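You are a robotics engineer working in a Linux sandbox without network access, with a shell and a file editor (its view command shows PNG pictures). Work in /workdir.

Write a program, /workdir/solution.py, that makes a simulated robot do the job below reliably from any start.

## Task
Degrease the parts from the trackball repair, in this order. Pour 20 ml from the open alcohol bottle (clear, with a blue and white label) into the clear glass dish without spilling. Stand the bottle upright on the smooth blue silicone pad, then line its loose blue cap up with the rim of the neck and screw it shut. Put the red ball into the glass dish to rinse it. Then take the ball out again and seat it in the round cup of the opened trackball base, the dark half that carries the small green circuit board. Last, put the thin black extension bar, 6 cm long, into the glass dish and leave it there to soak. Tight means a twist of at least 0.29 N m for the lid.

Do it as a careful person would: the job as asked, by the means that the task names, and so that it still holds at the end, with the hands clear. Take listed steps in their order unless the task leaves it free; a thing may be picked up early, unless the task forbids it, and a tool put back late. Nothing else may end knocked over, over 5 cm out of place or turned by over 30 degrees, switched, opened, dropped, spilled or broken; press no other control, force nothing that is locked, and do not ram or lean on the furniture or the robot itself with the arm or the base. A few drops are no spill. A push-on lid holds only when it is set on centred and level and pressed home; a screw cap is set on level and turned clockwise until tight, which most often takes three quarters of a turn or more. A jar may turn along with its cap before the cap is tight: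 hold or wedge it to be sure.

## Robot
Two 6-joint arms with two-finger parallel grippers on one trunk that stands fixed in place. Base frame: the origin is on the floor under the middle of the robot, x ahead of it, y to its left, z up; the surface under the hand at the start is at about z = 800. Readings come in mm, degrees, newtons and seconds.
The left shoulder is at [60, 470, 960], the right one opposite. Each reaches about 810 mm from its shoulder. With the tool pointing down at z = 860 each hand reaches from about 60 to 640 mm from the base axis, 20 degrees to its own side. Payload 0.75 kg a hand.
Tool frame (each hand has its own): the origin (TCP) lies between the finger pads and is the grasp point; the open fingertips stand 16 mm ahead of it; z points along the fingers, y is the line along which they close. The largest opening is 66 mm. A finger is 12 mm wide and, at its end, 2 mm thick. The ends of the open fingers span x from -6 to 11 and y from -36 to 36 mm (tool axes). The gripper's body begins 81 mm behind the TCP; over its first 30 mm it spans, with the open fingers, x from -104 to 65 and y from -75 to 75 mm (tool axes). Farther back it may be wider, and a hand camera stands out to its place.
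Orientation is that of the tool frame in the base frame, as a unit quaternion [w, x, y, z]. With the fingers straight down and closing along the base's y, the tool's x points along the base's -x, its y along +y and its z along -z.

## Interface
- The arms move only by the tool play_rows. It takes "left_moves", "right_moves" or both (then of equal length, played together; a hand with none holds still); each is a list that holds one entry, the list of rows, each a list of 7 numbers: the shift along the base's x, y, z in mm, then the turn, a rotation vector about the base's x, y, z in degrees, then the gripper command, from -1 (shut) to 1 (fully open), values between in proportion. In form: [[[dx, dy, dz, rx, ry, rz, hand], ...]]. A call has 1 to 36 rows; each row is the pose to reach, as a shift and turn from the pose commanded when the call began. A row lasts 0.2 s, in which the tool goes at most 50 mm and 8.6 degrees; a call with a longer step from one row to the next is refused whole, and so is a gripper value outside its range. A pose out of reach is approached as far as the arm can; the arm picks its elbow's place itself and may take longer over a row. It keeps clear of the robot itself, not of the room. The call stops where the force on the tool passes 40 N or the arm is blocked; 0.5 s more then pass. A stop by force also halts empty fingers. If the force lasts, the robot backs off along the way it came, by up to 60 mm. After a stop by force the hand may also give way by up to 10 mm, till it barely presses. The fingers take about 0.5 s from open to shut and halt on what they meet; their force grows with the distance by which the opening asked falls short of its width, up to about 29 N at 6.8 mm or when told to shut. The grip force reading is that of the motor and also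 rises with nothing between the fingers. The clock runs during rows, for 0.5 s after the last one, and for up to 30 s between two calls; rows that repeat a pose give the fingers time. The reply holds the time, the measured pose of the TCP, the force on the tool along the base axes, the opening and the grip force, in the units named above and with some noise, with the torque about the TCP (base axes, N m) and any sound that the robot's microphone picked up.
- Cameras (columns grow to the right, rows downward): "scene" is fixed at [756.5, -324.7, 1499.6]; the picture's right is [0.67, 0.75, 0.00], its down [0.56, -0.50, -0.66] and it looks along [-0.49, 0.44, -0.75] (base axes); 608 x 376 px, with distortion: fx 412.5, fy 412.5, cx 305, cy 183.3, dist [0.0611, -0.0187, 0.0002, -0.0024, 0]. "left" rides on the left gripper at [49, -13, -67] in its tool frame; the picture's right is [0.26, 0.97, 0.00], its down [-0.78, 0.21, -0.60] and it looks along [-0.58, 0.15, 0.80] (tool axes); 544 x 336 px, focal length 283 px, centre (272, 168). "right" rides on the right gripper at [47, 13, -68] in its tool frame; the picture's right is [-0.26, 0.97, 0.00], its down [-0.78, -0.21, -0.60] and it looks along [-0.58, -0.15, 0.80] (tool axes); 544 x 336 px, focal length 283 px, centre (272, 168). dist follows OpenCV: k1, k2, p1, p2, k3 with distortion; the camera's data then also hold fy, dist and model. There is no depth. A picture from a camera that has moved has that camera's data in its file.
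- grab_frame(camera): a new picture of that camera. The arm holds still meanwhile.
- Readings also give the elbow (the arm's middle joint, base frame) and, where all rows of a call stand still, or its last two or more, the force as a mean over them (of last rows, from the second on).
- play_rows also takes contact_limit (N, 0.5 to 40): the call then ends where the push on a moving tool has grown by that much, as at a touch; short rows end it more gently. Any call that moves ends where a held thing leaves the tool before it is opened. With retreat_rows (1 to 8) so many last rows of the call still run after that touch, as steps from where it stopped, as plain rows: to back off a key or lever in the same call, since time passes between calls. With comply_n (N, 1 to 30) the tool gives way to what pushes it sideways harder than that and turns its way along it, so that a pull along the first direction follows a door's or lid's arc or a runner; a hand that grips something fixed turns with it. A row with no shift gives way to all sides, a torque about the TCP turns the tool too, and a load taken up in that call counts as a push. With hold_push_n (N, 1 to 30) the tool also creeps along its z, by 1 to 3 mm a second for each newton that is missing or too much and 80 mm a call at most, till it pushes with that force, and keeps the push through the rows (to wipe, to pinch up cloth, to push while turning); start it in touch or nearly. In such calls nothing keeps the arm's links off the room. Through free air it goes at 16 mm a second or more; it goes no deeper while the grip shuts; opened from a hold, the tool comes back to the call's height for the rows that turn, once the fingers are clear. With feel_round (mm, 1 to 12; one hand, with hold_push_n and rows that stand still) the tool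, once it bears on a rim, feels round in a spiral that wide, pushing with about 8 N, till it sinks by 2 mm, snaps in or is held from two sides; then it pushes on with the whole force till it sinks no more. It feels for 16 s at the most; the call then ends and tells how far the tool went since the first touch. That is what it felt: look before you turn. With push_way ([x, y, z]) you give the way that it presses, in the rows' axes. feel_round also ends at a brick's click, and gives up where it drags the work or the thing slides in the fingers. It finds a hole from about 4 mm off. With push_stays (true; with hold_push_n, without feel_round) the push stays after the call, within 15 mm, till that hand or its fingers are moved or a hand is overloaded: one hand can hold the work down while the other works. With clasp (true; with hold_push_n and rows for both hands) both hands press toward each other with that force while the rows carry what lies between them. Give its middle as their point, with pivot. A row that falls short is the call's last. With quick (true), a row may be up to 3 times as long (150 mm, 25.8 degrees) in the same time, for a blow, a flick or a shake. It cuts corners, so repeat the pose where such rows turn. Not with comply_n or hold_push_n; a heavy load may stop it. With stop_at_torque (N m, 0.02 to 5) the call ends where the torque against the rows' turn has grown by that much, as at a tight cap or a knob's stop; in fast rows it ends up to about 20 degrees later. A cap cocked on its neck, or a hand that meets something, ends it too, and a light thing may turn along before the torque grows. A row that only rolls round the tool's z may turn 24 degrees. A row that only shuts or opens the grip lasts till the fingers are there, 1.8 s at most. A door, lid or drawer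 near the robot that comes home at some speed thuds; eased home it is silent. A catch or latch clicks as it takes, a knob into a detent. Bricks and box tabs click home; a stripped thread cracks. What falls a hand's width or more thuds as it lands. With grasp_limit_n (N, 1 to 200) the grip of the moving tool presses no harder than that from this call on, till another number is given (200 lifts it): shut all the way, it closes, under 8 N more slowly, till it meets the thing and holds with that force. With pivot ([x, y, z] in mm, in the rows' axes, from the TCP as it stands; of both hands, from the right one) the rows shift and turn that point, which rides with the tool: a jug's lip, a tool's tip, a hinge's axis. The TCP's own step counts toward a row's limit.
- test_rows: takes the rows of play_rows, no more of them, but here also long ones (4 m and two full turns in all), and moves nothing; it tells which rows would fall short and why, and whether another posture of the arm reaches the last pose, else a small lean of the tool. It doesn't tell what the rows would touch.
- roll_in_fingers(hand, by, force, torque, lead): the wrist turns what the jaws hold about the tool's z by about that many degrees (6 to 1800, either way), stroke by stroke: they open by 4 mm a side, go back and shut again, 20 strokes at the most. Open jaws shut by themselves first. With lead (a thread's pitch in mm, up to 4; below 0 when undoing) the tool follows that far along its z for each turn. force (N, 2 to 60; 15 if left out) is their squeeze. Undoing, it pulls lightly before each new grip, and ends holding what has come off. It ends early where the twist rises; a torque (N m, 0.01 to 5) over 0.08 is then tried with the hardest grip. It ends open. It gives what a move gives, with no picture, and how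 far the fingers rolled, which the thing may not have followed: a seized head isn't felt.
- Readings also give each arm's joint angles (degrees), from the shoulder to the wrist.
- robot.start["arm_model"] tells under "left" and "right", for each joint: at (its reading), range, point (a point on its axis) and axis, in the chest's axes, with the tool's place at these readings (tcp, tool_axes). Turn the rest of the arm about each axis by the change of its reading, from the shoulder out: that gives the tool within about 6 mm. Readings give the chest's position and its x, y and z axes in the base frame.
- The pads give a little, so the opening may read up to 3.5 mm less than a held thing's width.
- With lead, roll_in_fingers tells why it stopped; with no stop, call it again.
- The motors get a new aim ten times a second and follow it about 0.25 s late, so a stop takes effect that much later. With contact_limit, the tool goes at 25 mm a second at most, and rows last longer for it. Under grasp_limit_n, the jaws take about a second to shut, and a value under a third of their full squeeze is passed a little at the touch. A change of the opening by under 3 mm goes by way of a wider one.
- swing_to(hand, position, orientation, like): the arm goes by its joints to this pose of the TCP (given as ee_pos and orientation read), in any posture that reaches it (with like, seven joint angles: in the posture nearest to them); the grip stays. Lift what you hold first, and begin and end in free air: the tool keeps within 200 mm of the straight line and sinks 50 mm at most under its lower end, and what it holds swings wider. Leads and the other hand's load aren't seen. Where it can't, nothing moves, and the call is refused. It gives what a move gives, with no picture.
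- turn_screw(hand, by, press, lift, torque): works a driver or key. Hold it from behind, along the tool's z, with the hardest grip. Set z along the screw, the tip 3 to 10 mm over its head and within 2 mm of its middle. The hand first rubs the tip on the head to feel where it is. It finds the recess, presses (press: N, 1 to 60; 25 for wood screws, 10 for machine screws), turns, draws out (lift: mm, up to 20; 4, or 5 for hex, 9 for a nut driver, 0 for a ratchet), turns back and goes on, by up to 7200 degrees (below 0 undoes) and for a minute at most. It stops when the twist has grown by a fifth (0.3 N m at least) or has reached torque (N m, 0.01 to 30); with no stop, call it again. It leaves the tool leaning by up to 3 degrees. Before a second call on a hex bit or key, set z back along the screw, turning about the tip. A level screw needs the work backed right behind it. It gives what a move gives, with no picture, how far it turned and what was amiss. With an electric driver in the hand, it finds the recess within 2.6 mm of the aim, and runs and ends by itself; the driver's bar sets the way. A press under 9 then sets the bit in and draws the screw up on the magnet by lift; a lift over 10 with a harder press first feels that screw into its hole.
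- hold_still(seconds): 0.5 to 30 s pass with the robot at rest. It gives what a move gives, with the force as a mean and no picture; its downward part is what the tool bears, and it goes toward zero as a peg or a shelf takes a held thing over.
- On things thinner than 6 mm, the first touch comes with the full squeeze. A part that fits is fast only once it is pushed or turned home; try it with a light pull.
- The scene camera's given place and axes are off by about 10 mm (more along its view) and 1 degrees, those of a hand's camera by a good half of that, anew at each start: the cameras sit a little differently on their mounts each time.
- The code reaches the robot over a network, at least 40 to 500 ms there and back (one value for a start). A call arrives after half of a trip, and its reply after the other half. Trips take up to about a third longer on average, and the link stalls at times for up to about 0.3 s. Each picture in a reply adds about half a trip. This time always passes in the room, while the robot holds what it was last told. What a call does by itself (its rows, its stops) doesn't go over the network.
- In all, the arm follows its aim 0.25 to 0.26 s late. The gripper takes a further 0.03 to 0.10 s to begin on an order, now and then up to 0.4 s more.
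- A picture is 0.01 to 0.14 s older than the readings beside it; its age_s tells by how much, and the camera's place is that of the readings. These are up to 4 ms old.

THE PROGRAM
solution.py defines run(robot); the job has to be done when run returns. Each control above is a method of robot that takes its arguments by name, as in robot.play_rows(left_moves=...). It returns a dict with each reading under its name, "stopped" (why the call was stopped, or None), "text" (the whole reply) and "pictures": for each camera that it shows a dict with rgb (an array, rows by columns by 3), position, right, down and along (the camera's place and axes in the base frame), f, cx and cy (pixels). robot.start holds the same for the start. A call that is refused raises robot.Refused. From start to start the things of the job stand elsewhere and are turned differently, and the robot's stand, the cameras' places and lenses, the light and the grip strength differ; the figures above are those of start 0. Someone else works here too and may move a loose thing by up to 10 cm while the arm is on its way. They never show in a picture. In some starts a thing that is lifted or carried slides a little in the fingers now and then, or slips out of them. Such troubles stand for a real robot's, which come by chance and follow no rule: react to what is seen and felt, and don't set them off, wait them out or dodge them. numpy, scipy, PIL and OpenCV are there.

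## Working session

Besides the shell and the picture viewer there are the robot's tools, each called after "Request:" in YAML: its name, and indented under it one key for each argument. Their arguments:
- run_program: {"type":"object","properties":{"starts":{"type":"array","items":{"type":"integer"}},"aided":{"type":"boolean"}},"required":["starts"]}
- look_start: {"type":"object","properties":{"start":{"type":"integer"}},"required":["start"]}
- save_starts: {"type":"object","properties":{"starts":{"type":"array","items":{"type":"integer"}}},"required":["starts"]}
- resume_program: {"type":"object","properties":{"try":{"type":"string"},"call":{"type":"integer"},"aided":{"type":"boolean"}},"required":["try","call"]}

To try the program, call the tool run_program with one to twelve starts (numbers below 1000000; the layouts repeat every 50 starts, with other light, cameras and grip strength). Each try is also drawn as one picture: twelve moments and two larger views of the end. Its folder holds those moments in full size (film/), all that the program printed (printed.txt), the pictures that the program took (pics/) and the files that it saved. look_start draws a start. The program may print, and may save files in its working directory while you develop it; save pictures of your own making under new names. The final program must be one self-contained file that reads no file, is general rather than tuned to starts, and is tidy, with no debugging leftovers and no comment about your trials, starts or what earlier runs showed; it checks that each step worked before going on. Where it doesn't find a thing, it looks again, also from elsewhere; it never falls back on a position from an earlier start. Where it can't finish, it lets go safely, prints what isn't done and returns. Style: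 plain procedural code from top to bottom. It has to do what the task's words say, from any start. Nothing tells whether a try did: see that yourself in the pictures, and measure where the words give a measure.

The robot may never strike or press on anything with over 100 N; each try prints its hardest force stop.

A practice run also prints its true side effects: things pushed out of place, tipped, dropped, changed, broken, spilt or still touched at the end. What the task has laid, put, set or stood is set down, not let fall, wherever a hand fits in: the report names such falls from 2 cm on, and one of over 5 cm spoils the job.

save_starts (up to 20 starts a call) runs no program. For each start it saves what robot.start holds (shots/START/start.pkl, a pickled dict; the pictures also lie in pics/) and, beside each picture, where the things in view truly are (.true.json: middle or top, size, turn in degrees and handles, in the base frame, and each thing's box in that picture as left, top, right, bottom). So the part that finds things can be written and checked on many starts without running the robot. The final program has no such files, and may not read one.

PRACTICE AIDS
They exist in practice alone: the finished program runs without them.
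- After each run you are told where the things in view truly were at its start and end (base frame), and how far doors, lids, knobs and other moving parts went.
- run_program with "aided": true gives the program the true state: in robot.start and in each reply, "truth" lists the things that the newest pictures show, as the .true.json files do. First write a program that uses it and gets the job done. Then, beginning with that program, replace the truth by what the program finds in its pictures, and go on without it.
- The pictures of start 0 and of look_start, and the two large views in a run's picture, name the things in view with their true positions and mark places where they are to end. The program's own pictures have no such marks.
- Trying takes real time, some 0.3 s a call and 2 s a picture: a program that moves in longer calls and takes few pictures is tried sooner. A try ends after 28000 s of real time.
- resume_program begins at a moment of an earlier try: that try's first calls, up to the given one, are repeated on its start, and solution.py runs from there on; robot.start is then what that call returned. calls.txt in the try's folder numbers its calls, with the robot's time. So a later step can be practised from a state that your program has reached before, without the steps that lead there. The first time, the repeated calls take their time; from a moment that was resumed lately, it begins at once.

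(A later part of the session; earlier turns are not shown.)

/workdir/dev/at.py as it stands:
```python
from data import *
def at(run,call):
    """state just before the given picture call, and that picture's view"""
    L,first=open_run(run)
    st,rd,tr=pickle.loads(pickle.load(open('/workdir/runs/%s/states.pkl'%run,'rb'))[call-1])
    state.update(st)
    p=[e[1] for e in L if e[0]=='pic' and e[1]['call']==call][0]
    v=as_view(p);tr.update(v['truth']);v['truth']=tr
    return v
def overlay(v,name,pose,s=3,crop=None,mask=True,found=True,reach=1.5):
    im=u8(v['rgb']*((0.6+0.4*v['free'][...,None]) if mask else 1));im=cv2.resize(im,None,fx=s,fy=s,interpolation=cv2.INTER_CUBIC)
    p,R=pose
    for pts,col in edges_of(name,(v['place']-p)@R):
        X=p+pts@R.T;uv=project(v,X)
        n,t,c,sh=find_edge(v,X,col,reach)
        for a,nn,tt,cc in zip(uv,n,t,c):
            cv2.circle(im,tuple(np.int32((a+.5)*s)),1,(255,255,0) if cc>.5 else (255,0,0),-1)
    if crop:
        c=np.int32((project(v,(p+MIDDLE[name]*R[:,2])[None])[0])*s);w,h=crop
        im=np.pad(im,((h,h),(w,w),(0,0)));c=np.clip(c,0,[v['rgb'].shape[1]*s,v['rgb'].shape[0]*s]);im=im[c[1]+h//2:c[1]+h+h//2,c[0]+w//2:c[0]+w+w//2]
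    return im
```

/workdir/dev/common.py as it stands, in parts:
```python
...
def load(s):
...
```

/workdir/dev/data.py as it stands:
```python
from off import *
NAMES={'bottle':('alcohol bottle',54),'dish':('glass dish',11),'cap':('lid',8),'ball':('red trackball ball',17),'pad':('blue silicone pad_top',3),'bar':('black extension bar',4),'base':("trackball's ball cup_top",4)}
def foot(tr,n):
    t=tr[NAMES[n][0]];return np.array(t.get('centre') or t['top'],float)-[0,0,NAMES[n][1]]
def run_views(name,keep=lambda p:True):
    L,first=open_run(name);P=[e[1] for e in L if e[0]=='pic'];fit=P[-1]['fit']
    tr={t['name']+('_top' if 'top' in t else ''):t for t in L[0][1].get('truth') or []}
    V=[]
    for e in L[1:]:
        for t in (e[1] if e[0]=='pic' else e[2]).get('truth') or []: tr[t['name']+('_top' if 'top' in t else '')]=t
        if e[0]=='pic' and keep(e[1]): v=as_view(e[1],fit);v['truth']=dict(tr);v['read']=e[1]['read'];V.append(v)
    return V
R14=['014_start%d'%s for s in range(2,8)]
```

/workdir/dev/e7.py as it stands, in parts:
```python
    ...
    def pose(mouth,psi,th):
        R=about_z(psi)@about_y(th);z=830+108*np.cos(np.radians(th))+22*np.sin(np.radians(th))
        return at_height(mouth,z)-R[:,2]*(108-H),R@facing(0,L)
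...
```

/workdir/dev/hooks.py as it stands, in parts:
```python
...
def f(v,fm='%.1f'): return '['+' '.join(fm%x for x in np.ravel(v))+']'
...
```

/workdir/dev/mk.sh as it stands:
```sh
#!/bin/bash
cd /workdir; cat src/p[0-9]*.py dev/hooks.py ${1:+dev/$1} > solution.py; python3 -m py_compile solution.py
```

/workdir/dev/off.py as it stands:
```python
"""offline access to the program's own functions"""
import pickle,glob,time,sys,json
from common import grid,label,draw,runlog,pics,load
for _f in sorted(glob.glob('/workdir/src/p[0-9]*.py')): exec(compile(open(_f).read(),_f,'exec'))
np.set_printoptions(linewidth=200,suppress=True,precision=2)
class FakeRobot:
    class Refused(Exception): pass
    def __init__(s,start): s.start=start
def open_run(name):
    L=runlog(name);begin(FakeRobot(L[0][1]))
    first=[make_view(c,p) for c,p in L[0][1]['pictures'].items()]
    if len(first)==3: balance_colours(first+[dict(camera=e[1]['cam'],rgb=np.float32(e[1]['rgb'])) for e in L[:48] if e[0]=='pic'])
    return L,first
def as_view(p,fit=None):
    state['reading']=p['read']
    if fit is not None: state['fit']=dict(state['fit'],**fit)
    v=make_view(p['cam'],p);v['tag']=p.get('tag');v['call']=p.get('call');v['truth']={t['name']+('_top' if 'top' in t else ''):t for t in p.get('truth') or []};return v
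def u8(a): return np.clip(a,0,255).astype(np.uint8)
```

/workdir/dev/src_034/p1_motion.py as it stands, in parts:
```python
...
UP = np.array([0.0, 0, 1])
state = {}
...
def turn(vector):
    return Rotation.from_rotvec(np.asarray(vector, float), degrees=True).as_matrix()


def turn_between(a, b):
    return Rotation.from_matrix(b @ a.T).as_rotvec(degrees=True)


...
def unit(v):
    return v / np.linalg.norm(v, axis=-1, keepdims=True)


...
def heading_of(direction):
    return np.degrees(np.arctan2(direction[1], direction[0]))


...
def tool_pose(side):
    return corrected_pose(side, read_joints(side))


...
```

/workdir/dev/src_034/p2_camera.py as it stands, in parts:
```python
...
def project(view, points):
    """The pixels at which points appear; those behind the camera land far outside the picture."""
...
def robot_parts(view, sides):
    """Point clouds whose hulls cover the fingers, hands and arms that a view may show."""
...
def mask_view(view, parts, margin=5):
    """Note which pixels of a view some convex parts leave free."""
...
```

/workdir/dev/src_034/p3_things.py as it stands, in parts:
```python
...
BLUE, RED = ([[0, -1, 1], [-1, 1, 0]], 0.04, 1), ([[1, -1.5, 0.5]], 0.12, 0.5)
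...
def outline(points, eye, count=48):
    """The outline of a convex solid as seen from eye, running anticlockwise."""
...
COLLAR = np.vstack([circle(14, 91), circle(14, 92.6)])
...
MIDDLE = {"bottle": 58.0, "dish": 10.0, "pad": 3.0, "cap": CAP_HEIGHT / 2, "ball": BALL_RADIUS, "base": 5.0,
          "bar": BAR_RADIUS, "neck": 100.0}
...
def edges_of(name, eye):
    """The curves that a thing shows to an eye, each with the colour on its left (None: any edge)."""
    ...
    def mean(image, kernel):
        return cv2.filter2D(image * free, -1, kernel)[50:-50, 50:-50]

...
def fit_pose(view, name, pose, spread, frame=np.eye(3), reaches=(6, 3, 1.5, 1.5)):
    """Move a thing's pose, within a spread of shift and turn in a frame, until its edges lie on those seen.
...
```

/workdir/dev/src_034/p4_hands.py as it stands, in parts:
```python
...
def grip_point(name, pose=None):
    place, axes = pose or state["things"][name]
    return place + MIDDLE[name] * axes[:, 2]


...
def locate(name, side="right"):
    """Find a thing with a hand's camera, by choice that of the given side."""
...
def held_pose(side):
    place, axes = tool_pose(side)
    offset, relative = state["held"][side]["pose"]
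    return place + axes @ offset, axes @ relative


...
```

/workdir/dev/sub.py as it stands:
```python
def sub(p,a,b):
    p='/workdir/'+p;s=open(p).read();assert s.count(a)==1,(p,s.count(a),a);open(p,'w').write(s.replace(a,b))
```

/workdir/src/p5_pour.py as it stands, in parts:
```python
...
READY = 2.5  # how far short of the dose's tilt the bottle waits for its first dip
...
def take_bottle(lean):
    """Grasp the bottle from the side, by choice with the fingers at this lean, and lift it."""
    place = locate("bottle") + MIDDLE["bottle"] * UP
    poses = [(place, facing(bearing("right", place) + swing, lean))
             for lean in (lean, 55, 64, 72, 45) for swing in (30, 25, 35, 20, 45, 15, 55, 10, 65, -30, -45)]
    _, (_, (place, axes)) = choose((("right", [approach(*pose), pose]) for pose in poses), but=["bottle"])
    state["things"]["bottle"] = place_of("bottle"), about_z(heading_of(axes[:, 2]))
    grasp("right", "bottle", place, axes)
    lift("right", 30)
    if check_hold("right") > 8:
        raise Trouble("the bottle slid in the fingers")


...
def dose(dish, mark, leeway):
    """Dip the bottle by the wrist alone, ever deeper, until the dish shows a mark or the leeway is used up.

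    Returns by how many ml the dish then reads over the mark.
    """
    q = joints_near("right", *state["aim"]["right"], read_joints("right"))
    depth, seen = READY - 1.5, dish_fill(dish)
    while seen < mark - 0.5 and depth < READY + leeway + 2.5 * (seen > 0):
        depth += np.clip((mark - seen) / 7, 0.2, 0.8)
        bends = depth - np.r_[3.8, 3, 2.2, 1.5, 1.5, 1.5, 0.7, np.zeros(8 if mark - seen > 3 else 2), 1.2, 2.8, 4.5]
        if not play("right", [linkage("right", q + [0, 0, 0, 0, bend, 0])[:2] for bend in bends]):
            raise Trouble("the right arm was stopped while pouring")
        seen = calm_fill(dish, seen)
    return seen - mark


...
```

```bash
cd /workdir; grep -B22 -m1 TROUBLE runs/037_start335/out.txt | head -14 | cut -c1-200; cd dev; python3 - <<'E'
from at import *
v=at('037_start335',71)
a=overlay(v,'bottle',held_pose('right'),2)
b=cv2.resize(u8(v['rgb']),None,fx=2,fy=2,interpolation=cv2.INTER_CUBIC)
cv2.imwrite('/workdir/view/h335.png',np.vstack([a,b])[...,::-1])
E
```

```text
  fit 62 bottle r [386.4 103.5 855.0] moved [-1.8 -3.0 -0.5] tilt 0.0 sup 0.00 vis 1.00 err [58.4 101.5 1.0] T 0
  fit 62 bottle r [317.6 28.1 855.5] moved [-0.6 -0.3 -0.0] tilt 0.0 sup 0.05 vis 1.00 err [-10.4 26.1 1.5] T 0
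  fit 62 bottle r [348.3 71.7 855.3] moved [0.1 -0.7 -0.2] tilt 0.0 sup 0.05 vis 1.00 err [20.3 69.7 1.3] T 0
> grasp right bottle lean 57 swing 30
  fit 65 bottle r [330.2 2.1 852.5] moved [1.3 0.8 -1.5] tilt 0.0 sup 0.59 vis 0.70 err [2.2 0.1 -1.5] T 0
  fit 67 bottle r [330.2 1.8 852.4] moved [-0.0 -0.3 -0.1] tilt 0.0 sup 0.26 vis 0.71 err [2.2 -0.2 -1.6] T 0
  fit 67 bottle r [330.2 1.9 852.2] moved [-4.0 -0.2 -0.3] tilt 0.0 sup 0.36 vis 0.71 err [2.2 -0.1 -1.8] T 0
  fit 67 bottle r [330.2 1.8 852.2] moved [-0.0 -4.3 -0.2] tilt 0.0 sup 0.31 vis 0.71 err [2.2 -0.2 -1.8] T 0
  fit 67 bottle r [330.2 1.9 852.2] moved [4.0 -0.2 -0.2] tilt 0.0 sup 0.33 vis 0.71 err [2.2 -0.1 -1.8] T 0
  fit 67 bottle r [330.2 1.7 852.3] moved [0.0 3.6 -0.1] tilt 0.0 sup 0.31 vis 0.71 err [2.2 -0.3 -1.7] T 0
  @ 69  right [330.6 2.1 855.3] err [1.7 0.8 -2.7] [-0.1 -0.4 -0.1] q [49 31 107 99 34 -126] lag [-0.09 -0.35 -0.92 -0.65 0.33 0.68] F [-5.5 -6.9 3.7] M [-0.08 -0.10 0.02] gap 41.6
    bottle[328 2 854]/0/163.0
  fit 71 bottle r [329.7 4.9 876.7] moved [0.3 2.0 -3.7] tilt 0.6 sup 0.03 vis 0.42 err [2.7 1.9 -5.3] T 0
  fit 71 bottle r [329.7 4.5 875.4] moved [0.3 7.0 3.3] tilt 1.0 sup 0.02 vis 0.45 err [2.7 1.5 -6.6] T 0
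```

View /workdir/view/h335.png

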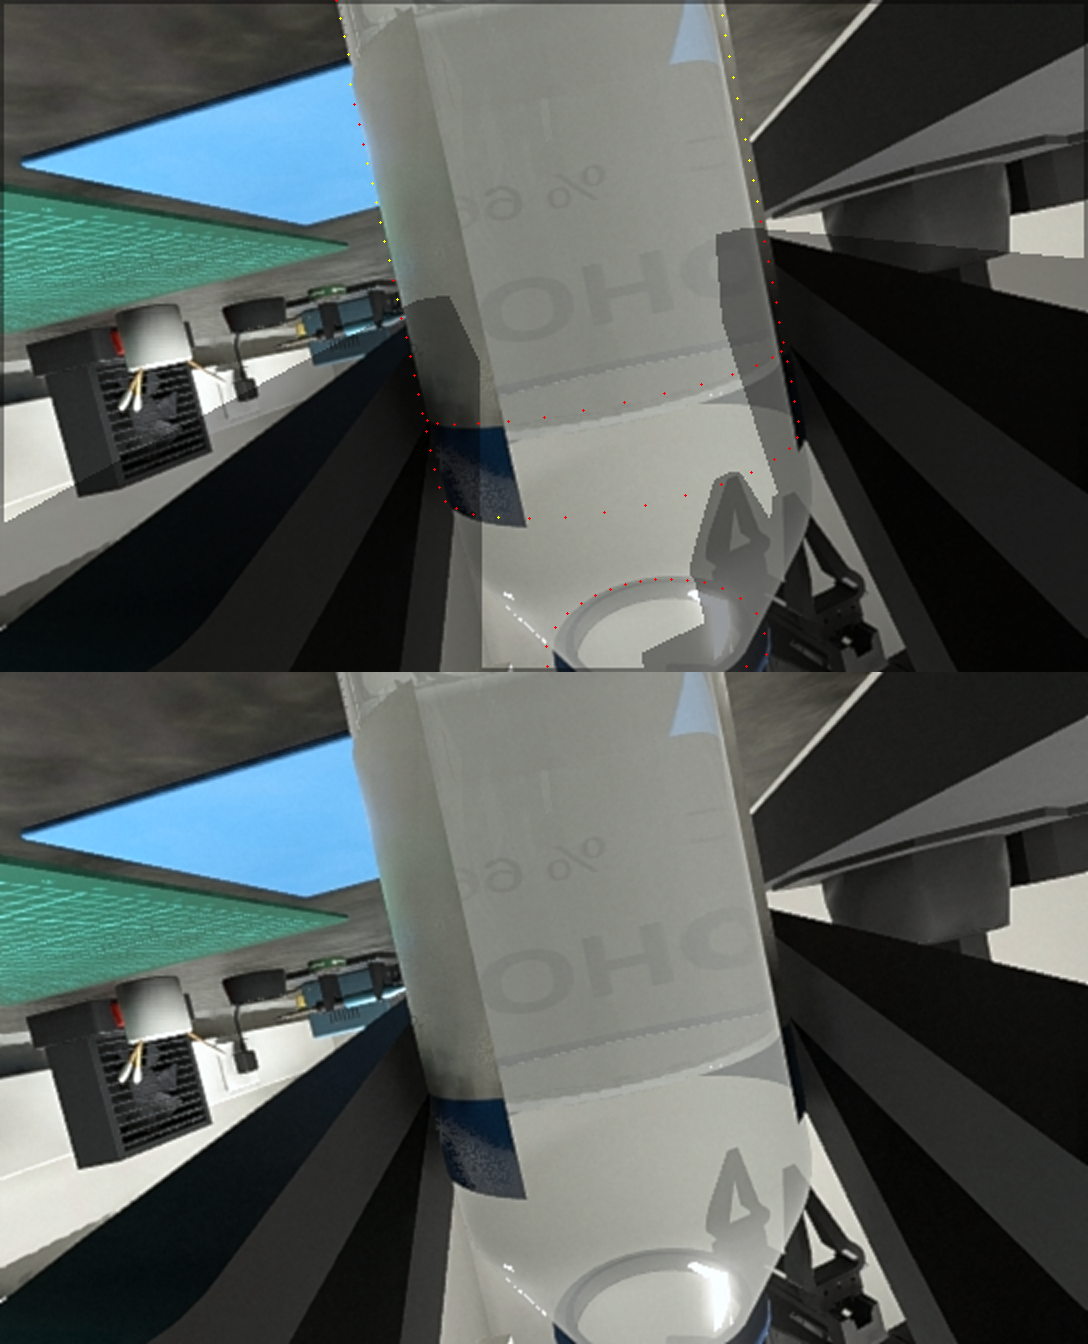

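```bash
cd /workdir/dev; cat data.py; ls ../runs | cut -c1-3 | uniq -c | tr '\n' ' '; nproc; df -h /workdir | tail -1
```

```text
from off import *
NAMES={'bottle':('alcohol bottle',54),'dish':('glass dish',11),'cap':('lid',8),'ball':('red trackball ball',17),'pad':('blue silicone pad_top',3),'bar':('black extension bar',4),'base':("trackball's ball cup_top",4)}
def foot(tr,n):
    t=tr[NAMES[n][0]];return np.array(t.get('centre') or t['top'],float)-[0,0,NAMES[n][1]]
def run_views(name,keep=lambda p:True):
    L,first=open_run(name);P=[e[1] for e in L if e[0]=='pic'];fit=P[-1]['fit']
    tr={t['name']+('_top' if 'top' in t else ''):t for t in L[0][1].get('truth') or []}
    V=[]
    for e in L[1:]:
        for t in (e[1] if e[0]=='pic' else e[2]).get('truth') or []: tr[t['name']+('_top' if 'top' in t else '')]=t
        if e[0]=='pic' and keep(e[1]): v=as_view(e[1],fit);v['truth']=dict(tr);v['read']=e[1]['read'];V.append(v)
    return V
R14=['014_start%d'%s for s in range(2,8)]
      1 003       2 004       1 005       1 006       1 007       1 008       1 009       1 010       1 011       1 012       3 013       6 014       2 015       1 016       2 017       2 018       4 019       6 020      12 021       6 022       1 023       8 024       1 025       1 026       9 027       6 028       8 029       3 030       8 031       6 032       8 033      12 034       3 035       4 036      12 037 2
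/dev/vda        252G   18G   65G  22% /
```

```bash
cd /workdir/dev; cat off.py | head -40; cat > hb.py <<'E'
# collect held-bottle pictures
from at import *
import glob,os,re
O=[]
for d in sorted(glob.glob('/workdir/runs/0[23][0-9]_start*')):
    r=os.path.basename(d)
    if r[:3] not in('024','027','028','029','031','032','033','034','037') or not os.path.exists(d+'/states.pkl'): continue
    try: L,first=open_run(r)
    except Exception as e: print(r,e);continue
    S=pickle.load(open(d+'/states.pkl','rb'));k=0
    for e in L:
        if e[0]=='pic' and e[1]['cam']=='right' and e[1]['call']-1 in S:
            st,rd,tr=pickle.loads(S[e[1]['call']-1])
            if st['held'].get('right',{}).get('name')=='bottle':
                if k in(0,2,5): O.append((r,k,st,e[1]))
                k+=1
pickle.dump(O,open('/tmp/hb.pkl','wb'));print(len(O))
E
time python3 hb.py
```

```text
"""offline access to the program's own functions"""
import pickle,glob,time,sys,json
from common import grid,label,draw,runlog,pics,load
for _f in sorted(glob.glob('/workdir/src/p[0-9]*.py')): exec(compile(open(_f).read(),_f,'exec'))
np.set_printoptions(linewidth=200,suppress=True,precision=2)
class FakeRobot:
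    class Refused(Exception): pass
    def __init__(s,start): s.start=start
def open_run(name):
    L=runlog(name);begin(FakeRobot(L[0][1]))
    first=[make_view(c,p) for c,p in L[0][1]['pictures'].items()]
    if len(first)==3: balance_colours(first+[dict(camera=e[1]['cam'],rgb=np.float32(e[1]['rgb'])) for e in L[:48] if e[0]=='pic'])
    return L,first
def as_view(p,fit=None):
    state['reading']=p['read']
    if fit is not None: state['fit']=dict(state['fit'],**fit)
    v=make_view(p['cam'],p);v['tag']=p.get('tag');v['call']=p.get('call');v['truth']={t['name']+('_top' if 'top' in t else ''):t for t in p.get('truth') or []};return v
def u8(a): return np.clip(a,0,255).astype(np.uint8)
201
real	0m9.235s
user	0m6.539s
sys	0m2.475s
```

```bash
cd /workdir/dev; cat > hb2.py <<'E'
from at import *
O=pickle.load(open('/tmp/hb.pkl','rb'))
open_run('037_start335');R=[]
for r,k,st,p in O:
    state.update(st);v=as_view(p);pose=held_pose('right');axes=tool_pose('right')[1];o=[]
    for parts in (robot_parts(v,['right']),[]):
        mask_view(v,parts)
        P,s,_=fit_pose(v,'bottle',pose,[5,1.5,5,.7,8,.7],axes,(7,4,2,1.5));o.append((s,(grip_point('bottle',P)-grip_point('bottle',pose))@pose[1],(turn_between(pose[1],P[1])@axes)[1]))
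    R.append((o[0][0],r,k,p['call'],o))
R.sort(key=lambda x:x[0])
for s,r,k,c,o in R[:30]: print(r,k,c,*['%.2f %s %.1f |'%x for x in o])
print('min unmasked',sorted((round(x[4][1][0],2),x[1],x[3]) for x in R)[:12])
D=np.array([np.r_[x[4][1][1]-x[4][0][1],x[4][1][2]-x[4][0][2]] for x in R]);print(D.mean(0),D.std(0),abs(D).max(0))
E
time python3 hb2.py
```

```text
037_start301 0 76 0.00 [ 3.65 -0.39 -0.84] -2.4 | 0.00 [ 4.19 -0.5   3.01] -0.8 |
037_start335 0 71 0.03 [ 2.02 -0.36 -3.71] 0.4 | 0.13 [ 1.77 -0.25  0.71] 0.0 |
037_start305 0 71 0.12 [1.97 0.73 4.71] 3.0 | 0.10 [2.06 0.42 4.65] 3.3 |
027_start33 2 104 0.17 [-0.57  0.37 -0.23] 0.5 | 0.28 [-0.47  0.32 -0.18] 0.5 |
031_start139 0 71 0.22 [-0.54  0.03 -0.13] 0.1 | 0.22 [-0.51 -0.01 -0.32] 0.6 |
032_start139 0 71 0.24 [ 0.09  0.73 -0.02] 0.5 | 0.24 [-0.2   0.69 -0.14] 0.3 |
032_start139 2 91 0.24 [-0.65  0.18 -0.7 ] -1.3 | 0.27 [-0.38  0.14 -0.55] -0.9 |
028_start79 5 124 0.26 [ 0.1  -0.02  0.06] -0.1 | 0.38 [ 1.02 -0.85  0.31] -2.9 |
032_start139 5 199 0.27 [-1.99 -0.01 -0.91] -1.0 | 0.29 [-2.05 -0.02 -0.84] -1.1 |
037_start308 5 153 0.27 [0.54 0.05 0.04] 0.6 | 0.38 [ 0.84 -0.18  0.05] 1.1 |
031_start139 2 79 0.29 [ 0.54 -1.21 -1.45] -0.2 | 0.31 [ 0.58 -1.23 -1.45] -0.1 |
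028_start79 0 71 0.30 [ 1.68 -0.6   0.09] 2.3 | 0.35 [ 2.04 -1.3  -0.04] -0.1 |
031_start113 2 83 0.30 [0.45 0.15 0.36] 1.3 | 0.49 [-0.07  0.1   0.06] 0.8 |
033_start135 0 71 0.31 [ 2.59 -0.81  0.79] -1.2 | 0.36 [ 2.58 -1.12  0.81] -1.4 |
024_start39 5 122 0.31 [ 0.05 -0.17  0.04] 0.4 | 0.21 [-0.1  -0.11 -0.11] -0.4 |
031_start113 0 75 0.31 [ 0.85 -0.91  0.14] 0.7 | 0.31 [ 0.81 -0.93  0.15] 0.8 |
028_start79 2 79 0.32 [-1.   -0.98 -0.11] 0.3 | 0.38 [-0.95 -1.01  0.11] 0.5 |
031_start125 5 140 0.33 [ 0.29 -0.15  0.22] -0.2 | 0.34 [-0.02 -0.19 -0.12] -1.3 |
027_start35 0 71 0.33 [ 0.84  0.04 -0.43] 1.7 | 0.42 [ 0.81  0.03 -0.35] 2.1 |
031_start139 5 116 0.33 [-0.12  0.02 -0.28] -0.3 | 0.34 [-0.2   0.04 -0.28] -0.1 |
033_start139 2 87 0.33 [-0.42 -0.76 -0.72] -1.0 | 0.34 [-0.42 -0.77 -0.78] -0.9 |
024_start25 2 80 0.34 [-0.4  -0.15 -0.97] -0.1 | 0.40 [ 0.1  -0.23 -0.6 ] 0.9 |
027_start35 5 109 0.34 [0.02 0.09 0.02] -0.5 | 0.40 [0.23 0.04 0.22] 0.2 |
028_start88 0 71 0.34 [ 0.91 -0.01  0.18] 2.2 | 0.45 [ 0.65 -0.01 -0.1 ] 1.8 |
034_start215 0 71 0.34 [ 0.3  -0.24 -0.35] 1.5 | 0.33 [ 0.28 -0.2  -0.29] 1.7 |
034_start229 0 72 0.35 [0.91 0.99 0.12] 1.1 | 0.41 [1.16 0.82 0.34] 1.1 |
027_start29 0 71 0.35 [1.38 0.74 0.1 ] 2.1 | 0.39 [ 0.7   0.61 -0.45] 1.4 |
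033_start135 5 126 0.35 [0.12 0.03 0.2 ] -0.2 | 0.36 [ 0.06 -0.07  0.15] -0.4 |
031_start120 0 72 0.35 [ 1.66 -0.56  0.69] 1.7 | 0.36 [ 2.19 -1.    0.65] -0.5 |
034_start215 5 144 0.35 [ 0.2  -0.    0.02] 0.1 | 0.37 [0.1  0.01 0.03] 0.2 |
min unmasked [(np.float64(0.0), '037_start301', 76), (np.float64(0.1), '037_start305', 71), (np.float64(0.13), '037_start335', 71), (np.float64(0.21), '024_start39', 122), (np.float64(0.22), '031_start139', 71), (np.float64(0.24), '032_start139', 71), (np.float64(0.27), '032_start139', 91), (np.float64(0.28), '027_start33', 104), (np.float64(0.29), '032_start139', 199), (np.float64(0.29), '037_start311', 102), (np.float64(0.29), '037_start339', 137), (np.float64(0.31), '031_start113', 75)]
[-0.15 -0.01  0.   -0.05] [0.32 0.16 0.46 0.51] [2.22 0.92 4.42 3.11]
real	0m29.253s
user	0m29.276s
sys	0m0.132s
```

```bash
cd /workdir/dev; cat > hb3.py <<'E'
from at import *
import off
O=pickle.load(open('/tmp/hb.pkl','rb'))
open_run('037_start335');R=[]
old=off.edges_of
def new(name,eye):
    E=old(name,eye)
    if name=='bottle' and eye[2]<80:
        c=E[0][0];far=c[:,:2]@unit(eye[:2]);c=np.roll(c,-far.argmin(),0);far=np.roll(far,-far.argmin())
        E[0]=(c[far>-4],BLUE)
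    return E
for r,k,st,p in O:
    state.update(st);v=as_view(p);pose=held_pose('right');tool,axes=tool_pose('right');o=[]
    F=robot_parts(v,['right'])
    for parts,ed in ((F,old),(F,new),([f[(f-tool)@axes[:,2]<0] for f in F],new),([f[(f-tool)@axes[:,2]<-8] for f in F],new),([],new)):
        mask_view(v,parts);off.edges_of=ed
        P,s,_=fit_pose(v,'bottle',pose,[5,1.5,5,.7,8,.7],axes,(7,4,2,1.5));o.append((s,(grip_point('bottle',P)-grip_point('bottle',pose))@pose[1],(turn_between(pose[1],P[1])@axes)[1]))
    R.append((o[0][0],r,k,p['call'],o))
R.sort(key=lambda x:x[0])
for s,r,k,c,o in R[:14]: print(r,k,c,*['%.2f %.1f %.1f |'%(x[0],x[1][2],x[2]) for x in o])
for j in range(1,5):
  print(j,'min',[(a,b[-8:],c) for a,b,c in sorted((round(float(x[4][j][0]),2),x[1],x[3]) for x in R)[:7]])
  D=np.array([np.r_[x[4][j][1]-x[4][0][1],x[4][j][2]-x[4][0][2]] for x in R[3:]]);print(D.mean(0),D.std(0),abs(D).max(0))
E
time python3 hb3.py
```

```text
037_start301 0 76 0.00 -0.8 -2.4 | 0.00 -0.8 -2.4 | 0.00 0.6 -2.6 | 0.00 3.3 -0.5 | 0.00 3.0 -0.8 |
037_start335 0 71 0.03 -3.7 0.4 | 0.04 -3.7 0.3 | 0.10 0.1 3.1 | 0.16 0.7 0.1 | 0.18 0.7 0.0 |
037_start305 0 71 0.12 4.7 3.0 | 0.17 4.7 3.0 | 0.16 4.7 3.2 | 0.15 4.7 3.3 | 0.13 4.7 3.3 |
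027_start33 2 104 0.17 -0.2 0.5 | 0.29 -0.4 0.4 | 0.24 -0.3 0.4 | 0.40 -0.3 0.5 | 0.38 -0.2 0.4 |
031_start139 0 71 0.22 -0.1 0.1 | 0.30 -0.2 0.2 | 0.28 -0.2 0.5 | 0.39 -0.3 1.6 | 0.28 -0.2 0.3 |
032_start139 0 71 0.24 -0.0 0.5 | 0.35 -0.1 1.3 | 0.40 -0.1 1.3 | 0.32 -0.0 0.9 | 0.30 -0.1 0.4 |
032_start139 2 91 0.24 -0.7 -1.3 | 0.20 -0.8 -4.8 | 0.20 -0.8 -4.8 | 0.22 -0.9 -4.2 | 0.22 -0.9 -4.2 |
028_start79 5 124 0.26 0.1 -0.1 | 0.42 0.0 -0.4 | 0.44 -0.5 -1.2 | 0.52 -0.5 -1.2 | 0.49 0.3 -3.0 |
032_start139 5 199 0.27 -0.9 -1.0 | 0.47 -1.1 -0.2 | 0.49 -1.1 0.1 | 0.39 -0.8 -1.1 | 0.30 -0.9 -0.9 |
037_start308 5 153 0.27 0.0 0.6 | 0.45 -0.2 1.3 | 0.50 -0.2 1.4 | 0.47 0.1 1.2 | 0.46 0.1 0.6 |
031_start139 2 79 0.29 -1.4 -0.2 | 0.36 -1.5 -0.2 | 0.39 -1.5 -0.2 | 0.44 -1.5 0.1 | 0.43 -1.4 -0.1 |
028_start79 0 71 0.30 0.1 2.3 | 0.38 -0.1 2.2 | 0.47 -0.5 1.2 | 0.46 -0.6 1.3 | 0.45 0.0 -0.1 |
031_start113 2 83 0.30 0.4 1.3 | 0.56 0.4 1.3 | 0.45 -0.0 0.8 | 0.50 -0.1 0.5 | 0.51 -0.0 0.5 |
033_start135 0 71 0.31 0.8 -1.2 | 0.44 -0.4 0.2 | 0.49 -0.0 1.2 | 0.50 0.7 -1.5 | 0.49 0.8 -1.4 |
1 min [(0.0, 'start301', 76), (0.04, 'start335', 71), (0.17, 'start305', 71), (0.18, '_start39', 122), (0.2, 'start139', 91), (0.29, '_start33', 104), (0.3, 'start139', 71)]
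[-0.01  0.   -0.02  0.  ] [0.21 0.06 0.11 0.34] [2.64 0.78 1.23 3.44]
2 min [(0.0, 'start301', 76), (0.1, 'start335', 71), (0.16, '_start39', 122), (0.16, 'start305', 71), (0.2, 'start139', 91), (0.24, '_start33', 104), (0.28, 'start139', 71)]
[-0.04  0.   -0.07 -0.11] [0.26 0.09 0.16 0.5 ] [2.14 0.79 0.84 3.44]
3 min [(0.0, 'start301', 76), (0.15, 'start305', 71), (0.16, 'start335', 71), (0.22, '_start39', 122), (0.22, 'start139', 91), (0.32, 'start139', 71), (0.39, 'start139', 71)]
[-0.08 -0.02 -0.05 -0.08] [0.26 0.08 0.17 0.48] [1.7  0.68 1.07 2.88]
4 min [(0.0, 'start301', 76), (0.13, 'start305', 71), (0.18, 'start335', 71), (0.22, '_start39', 122), (0.22, 'start139', 91), (0.28, 'start139', 71), (0.3, 'start139', 71)]
[-0.16 -0.01 -0.04 -0.07] [0.32 0.16 0.2  0.54] [2.19 0.92 1.42 3.15]
real	1m9.625s
user	1m9.612s
sys	0m0.152s
```

```bash
cd /workdir/dev; python3 - <<'E'
from at import *
v=at('037_start335',71)
print(state['fit']['right'][9:], state['mount']['right'][0], v['focal'])
tool,axes=tool_pose('right');foot,B=held_pose('right')
print((tool-foot)@B, np.degrees(np.arccos(-axes[2,2])))
for dz in (-3,0,3,6):
  o=[]
  for dl in (0,3,6,9,12,15):
    Rb=turn(dl*axes[:,1])@B
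    if np.degrees(np.arccos(-axes[:,2]@Rb[:,2]))<57: Rb=turn(-dl*axes[:,1])@B
    f=tool-(58+dz)*Rb[:,2]
    eye=(v['place']-f)@Rb
    c=outline(COLLAR,eye,30);uv=project(v,f+c@Rb.T)
    h=edges_of('bottle',eye)[2][0];hv=project(v,f+h@Rb.T)
    o.append('%d(%.0f) heel%d'%((uv[:,1]<331).sum(),uv[:,1].max(),(hv[:,1]>3).sum()))
  print(dz,o)
O=pickle.load(open('/tmp/hb.pkl','rb'))
for r,k,st,p in O:
    if k: continue
    state.update(st);v=as_view(p);foot,B=held_pose('right');tool,axes=tool_pose('right');mask_view(v,robot_parts(v,['right']))
    (foot,B),s,_=fit_pose(v,'bottle',(foot,B),[5,1.5,5,.7,8,.7],axes,(7,4,2,1.5))
    eye=(v['place']-foot)@B;uv=project(v,foot+outline(COLLAR,eye,30)@B.T)
    w=(st['window']-heading_of(v['place']-foot)+180)%360-180
    if s<.45: print(r,'lean %.0f h %.1f n %d low %.0f win %.0f sup %.2f f %.0f'%(np.degrees(np.arccos(-axes[2,2])),((tool-foot)@B)[2],(uv[:,1]<331).sum(),uv[:,1].max(),w,s,v['focal'][0]))
E
```

```text
[ 1.45 -7.1  13.03  0.45 -0.07 -0.03] [ 47.81  13.41 -68.85] [283.1 283.1]
[ 0.31 -0.01 56.87] 56.9546493807346
-3 ['16(371) heel4', '17(366) heel4', '18(362) heel4', '19(357) heel4', '21(352) heel3', '21(347) heel3']
0 ['18(357) heel3', '19(354) heel2', '21(351) heel2', '21(347) heel2', '23(343) heel2', '24(338) heel2']
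3 ['21(344) heel1', '23(342) heel1', '23(339) heel1', '25(336) heel0', '27(333) heel0', '30(329) heel0']
6 ['30(331) heel0', '30(329) heel0', '30(327) heel0', '30(325) heel0', '30(323) heel0', '30(320) heel0']
024_start25 lean 57 h 57.6 n 30 low 279 win -22 sup 0.38 f 283
024_start32 lean 57 h 55.5 n 30 low 322 win 35 sup 0.44 f 283
024_start38 lean 57 h 57.6 n 30 low 314 win -37 sup 0.41 f 283
027_start29 lean 64 h 58.7 n 30 low 281 win -21 sup 0.35 f 283
027_start33 lean 56 h 58.4 n 30 low 262 win -29 sup 0.41 f 283
027_start35 lean 57 h 58.2 n 30 low 269 win -6 sup 0.33 f 283
028_start61 lean 57 h 56.9 n 30 low 311 win -43 sup 0.40 f 283
028_start79 lean 64 h 57.6 n 30 low 303 win -14 sup 0.30 f 283
028_start88 lean 56 h 57.2 n 30 low 315 win -37 sup 0.34 f 283
031_start113 lean 57 h 57.5 n 24 low 337 win -64 sup 0.31 f 283
031_start120 lean 57 h 55.4 n 30 low 308 win -15 sup 0.35 f 283
031_start125 lean 56 h 55.3 n 30 low 313 win -20 sup 0.37 f 283
031_start139 lean 72 h 57.8 n 30 low 301 win -61 sup 0.22 f 283
032_start132 lean 57 h 57.3 n 30 low 301 win 29 sup 0.39 f 283
032_start139 lean 72 h 58.0 n 30 low 299 win -61 sup 0.24 f 283
033_start111 lean 57 h 57.1 n 30 low 305 win -39 sup 0.45 f 283
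033_start135 lean 57 h 57.1 n 30 low 285 win -11 sup 0.31 f 283
033_start139 lean 72 h 59.7 n 30 low 293 win -61 sup 0.39 f 283
034_start215 lean 68 h 58.1 n 30 low 304 win 30 sup 0.34 f 283
034_start229 lean 63 h 56.5 n 30 low 300 win -23 sup 0.35 f 283
034_start233 lean 57 h 58.4 n 30 low 297 win -31 sup 0.37 f 283
037_start301 lean 57 h 59.3 n 30 low 277 win 83 sup 0.00 f 283
037_start305 lean 57 h 52.6 n 30 low 316 win -24 sup 0.12 f 283
037_start308 lean 67 h 56.2 n 25 low 337 win -91 sup 0.39 f 283
037_start311 lean 57 h 58.3 n 30 low 281 win -41 sup 0.41 f 283
037_start335 lean 57 h 60.6 n 23 low 340 win -14 sup 0.03 f 283
037_start339 lean 71 h 57.4 n 30 low 290 win -62 sup 0.45 f 283
```

```bash
cd /workdir/dev; sed -i 's/for parts,ed in .*/for parts,ed in ((F,old),([f[(f-tool)@axes[:,2]<0] for f in F],old),([f[(f-tool)@axes[:,2]<-8] for f in F],old),([f[(f-tool)@axes[:,2]<-15] for f in F],old),([],old)):/' hb3.py; python3 hb3.py; python3 - <<'E'
from at import *
O=pickle.load(open('/tmp/hb.pkl','rb'));open_run('037_start335');A=[];y=[]
for r,k,st,p in O:
    if k: continue
    state.update(st);v=as_view(p);foot,B=held_pose('right');tool,axes=tool_pose('right')
    eye=(v['place']-foot)@B;uv=project(v,foot+outline(COLLAR,eye,30)@B.T)
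    A.append(np.r_[1,st['fit']['right'][9:12],((tool-foot)@B)[2]-58,np.degrees(np.arccos(-axes[2,2]))-57]);y.append(uv[:,1].max())
A=np.array(A);c=np.linalg.lstsq(A,y,rcond=None)[0];print(c,(A@c-y).std(),A.std(0),A.mean(0))
E
```

```text
037_start301 0 76 0.00 -0.8 -2.4 | 0.00 0.6 -2.6 | 0.00 3.3 -0.5 | 0.00 3.0 -0.8 | 0.00 3.0 -0.8 |
037_start335 0 71 0.03 -3.7 0.4 | 0.10 0.3 1.9 | 0.10 0.7 0.3 | 0.13 0.7 0.0 | 0.13 0.7 0.0 |
037_start305 0 71 0.12 4.7 3.0 | 0.12 4.7 3.2 | 0.11 4.7 3.3 | 0.11 4.7 3.2 | 0.10 4.7 3.3 |
027_start33 2 104 0.17 -0.2 0.5 | 0.22 -0.3 0.4 | 0.24 -0.2 0.5 | 0.28 -0.2 0.5 | 0.28 -0.2 0.5 |
031_start139 0 71 0.22 -0.1 0.1 | 0.21 -0.2 0.1 | 0.30 -0.2 1.6 | 0.22 -0.2 0.2 | 0.22 -0.3 0.6 |
032_start139 0 71 0.24 -0.0 0.5 | 0.28 0.0 1.2 | 0.21 -0.1 1.5 | 0.25 -0.1 0.3 | 0.24 -0.1 0.3 |
032_start139 2 91 0.24 -0.7 -1.3 | 0.24 -0.7 -1.3 | 0.27 -0.5 -0.9 | 0.27 -0.5 -0.9 | 0.27 -0.5 -0.9 |
028_start79 5 124 0.26 0.1 -0.1 | 0.35 -0.4 -0.9 | 0.30 -0.4 -1.1 | 0.38 0.3 -2.9 | 0.38 0.3 -2.9 |
032_start139 5 199 0.27 -0.9 -1.0 | 0.27 -0.9 -1.1 | 0.35 -1.0 -0.3 | 0.30 -0.8 -1.1 | 0.29 -0.8 -1.1 |
037_start308 5 153 0.27 0.0 0.6 | 0.33 -0.0 1.3 | 0.30 0.0 1.3 | 0.36 0.0 1.0 | 0.38 0.1 1.1 |
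031_start139 2 79 0.29 -1.4 -0.2 | 0.33 -1.5 -0.2 | 0.35 -1.5 -0.0 | 0.29 -1.5 -0.1 | 0.31 -1.5 -0.1 |
028_start79 0 71 0.30 0.1 2.3 | 0.31 -0.6 1.3 | 0.35 -0.6 1.2 | 0.35 -0.0 -0.1 | 0.35 -0.0 -0.1 |
031_start113 2 83 0.30 0.4 1.3 | 0.37 -0.0 1.0 | 0.33 -0.1 0.6 | 0.49 0.1 0.8 | 0.49 0.1 0.8 |
033_start135 0 71 0.31 0.8 -1.2 | 0.35 -0.0 1.4 | 0.37 0.7 -1.6 | 0.37 0.9 -1.1 | 0.36 0.8 -1.4 |
1 min [(0.0, 'start301', 76), (0.1, 'start335', 71), (0.12, 'start305', 71), (0.21, 'start139', 71), (0.22, '_start33', 104), (0.24, 'start139', 91), (0.27, 'start113', 75)]
[-0.05  0.   -0.06 -0.1 ] [0.27 0.09 0.16 0.43] [2.2  0.72 0.83 2.64]
2 min [(0.0, 'start301', 76), (0.1, 'start335', 71), (0.11, 'start305', 71), (0.21, '_start39', 122), (0.21, 'start139', 71), (0.24, '_start33', 104), (0.27, 'start139', 91)]
[-0.08 -0.02 -0.04 -0.08] [0.27 0.08 0.18 0.45] [2.   0.73 1.23 3.07]
3 min [(0.0, 'start301', 76), (0.11, 'start305', 71), (0.13, 'start335', 71), (0.21, '_start39', 122), (0.22, 'start139', 71), (0.25, 'start139', 116), (0.25, 'start139', 71)]
[-0.14 -0.02 -0.03 -0.07] [0.28 0.15 0.18 0.5 ] [2.06 0.91 1.44 3.29]
4 min [(0.0, 'start301', 76), (0.1, 'start305', 71), (0.13, 'start335', 71), (0.21, '_start39', 122), (0.22, 'start139', 71), (0.24, 'start139', 71), (0.27, 'start139', 91)]
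[-0.16 -0.01 -0.04 -0.06] [0.32 0.16 0.21 0.49] [2.22 0.92 1.41 3.11]
[302.75   1.96   0.5    3.81  -2.9   -0.62] 3.467251002340838 [0.   4.36 3.82 5.65 0.8  5.05] [ 1.    0.23 -0.14 -0.04 -0.21  2.49]
```

```bash
cd /workdir/dev; python3 - <<'E'
from sub import sub
p='src/p5_pour.py'
sub(p,'''    """Grasp the bottle from the side, by choice with the fingers at this lean, and lift it."""
    place = locate("bottle") + MIDDLE["bottle"] * UP
''','''    """Grasp the bottle from the side, by choice with the fingers at this lean, and lift it.

    The farther forward the camera sits on the hand, the higher the grip, which keeps the collar in the picture.
    """
    forward = state["fit"]["right"][9:12] @ [0.5, 0, 1]
    place = locate("bottle") + (MIDDLE["bottle"] + np.clip(forward - 3, 0, 7)) * UP
''')
sub(p,"depth < READY + leeway + 2.5 * (seen > 0):","depth < READY + leeway + 5 * (seen / mark)**2:")
sub(p,'''        bends = depth - np.r_[3.8, 3, 2.2, 1.5, 1.5, 1.5, 0.7, np.zeros(8 if mark - seen > 3 else 2), 1.2, 2.8, 4.5]
''','''        dwell = np.zeros(8 if mark - seen > 3 else 2)
        bends = depth - np.r_[3.8, 3, 2.2, 1.5, 1.5, 1.5, 0.7, dwell, 1.2, 2.8, 4.5]
''')
E
./mk.sh
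```

```text
(no output)
```

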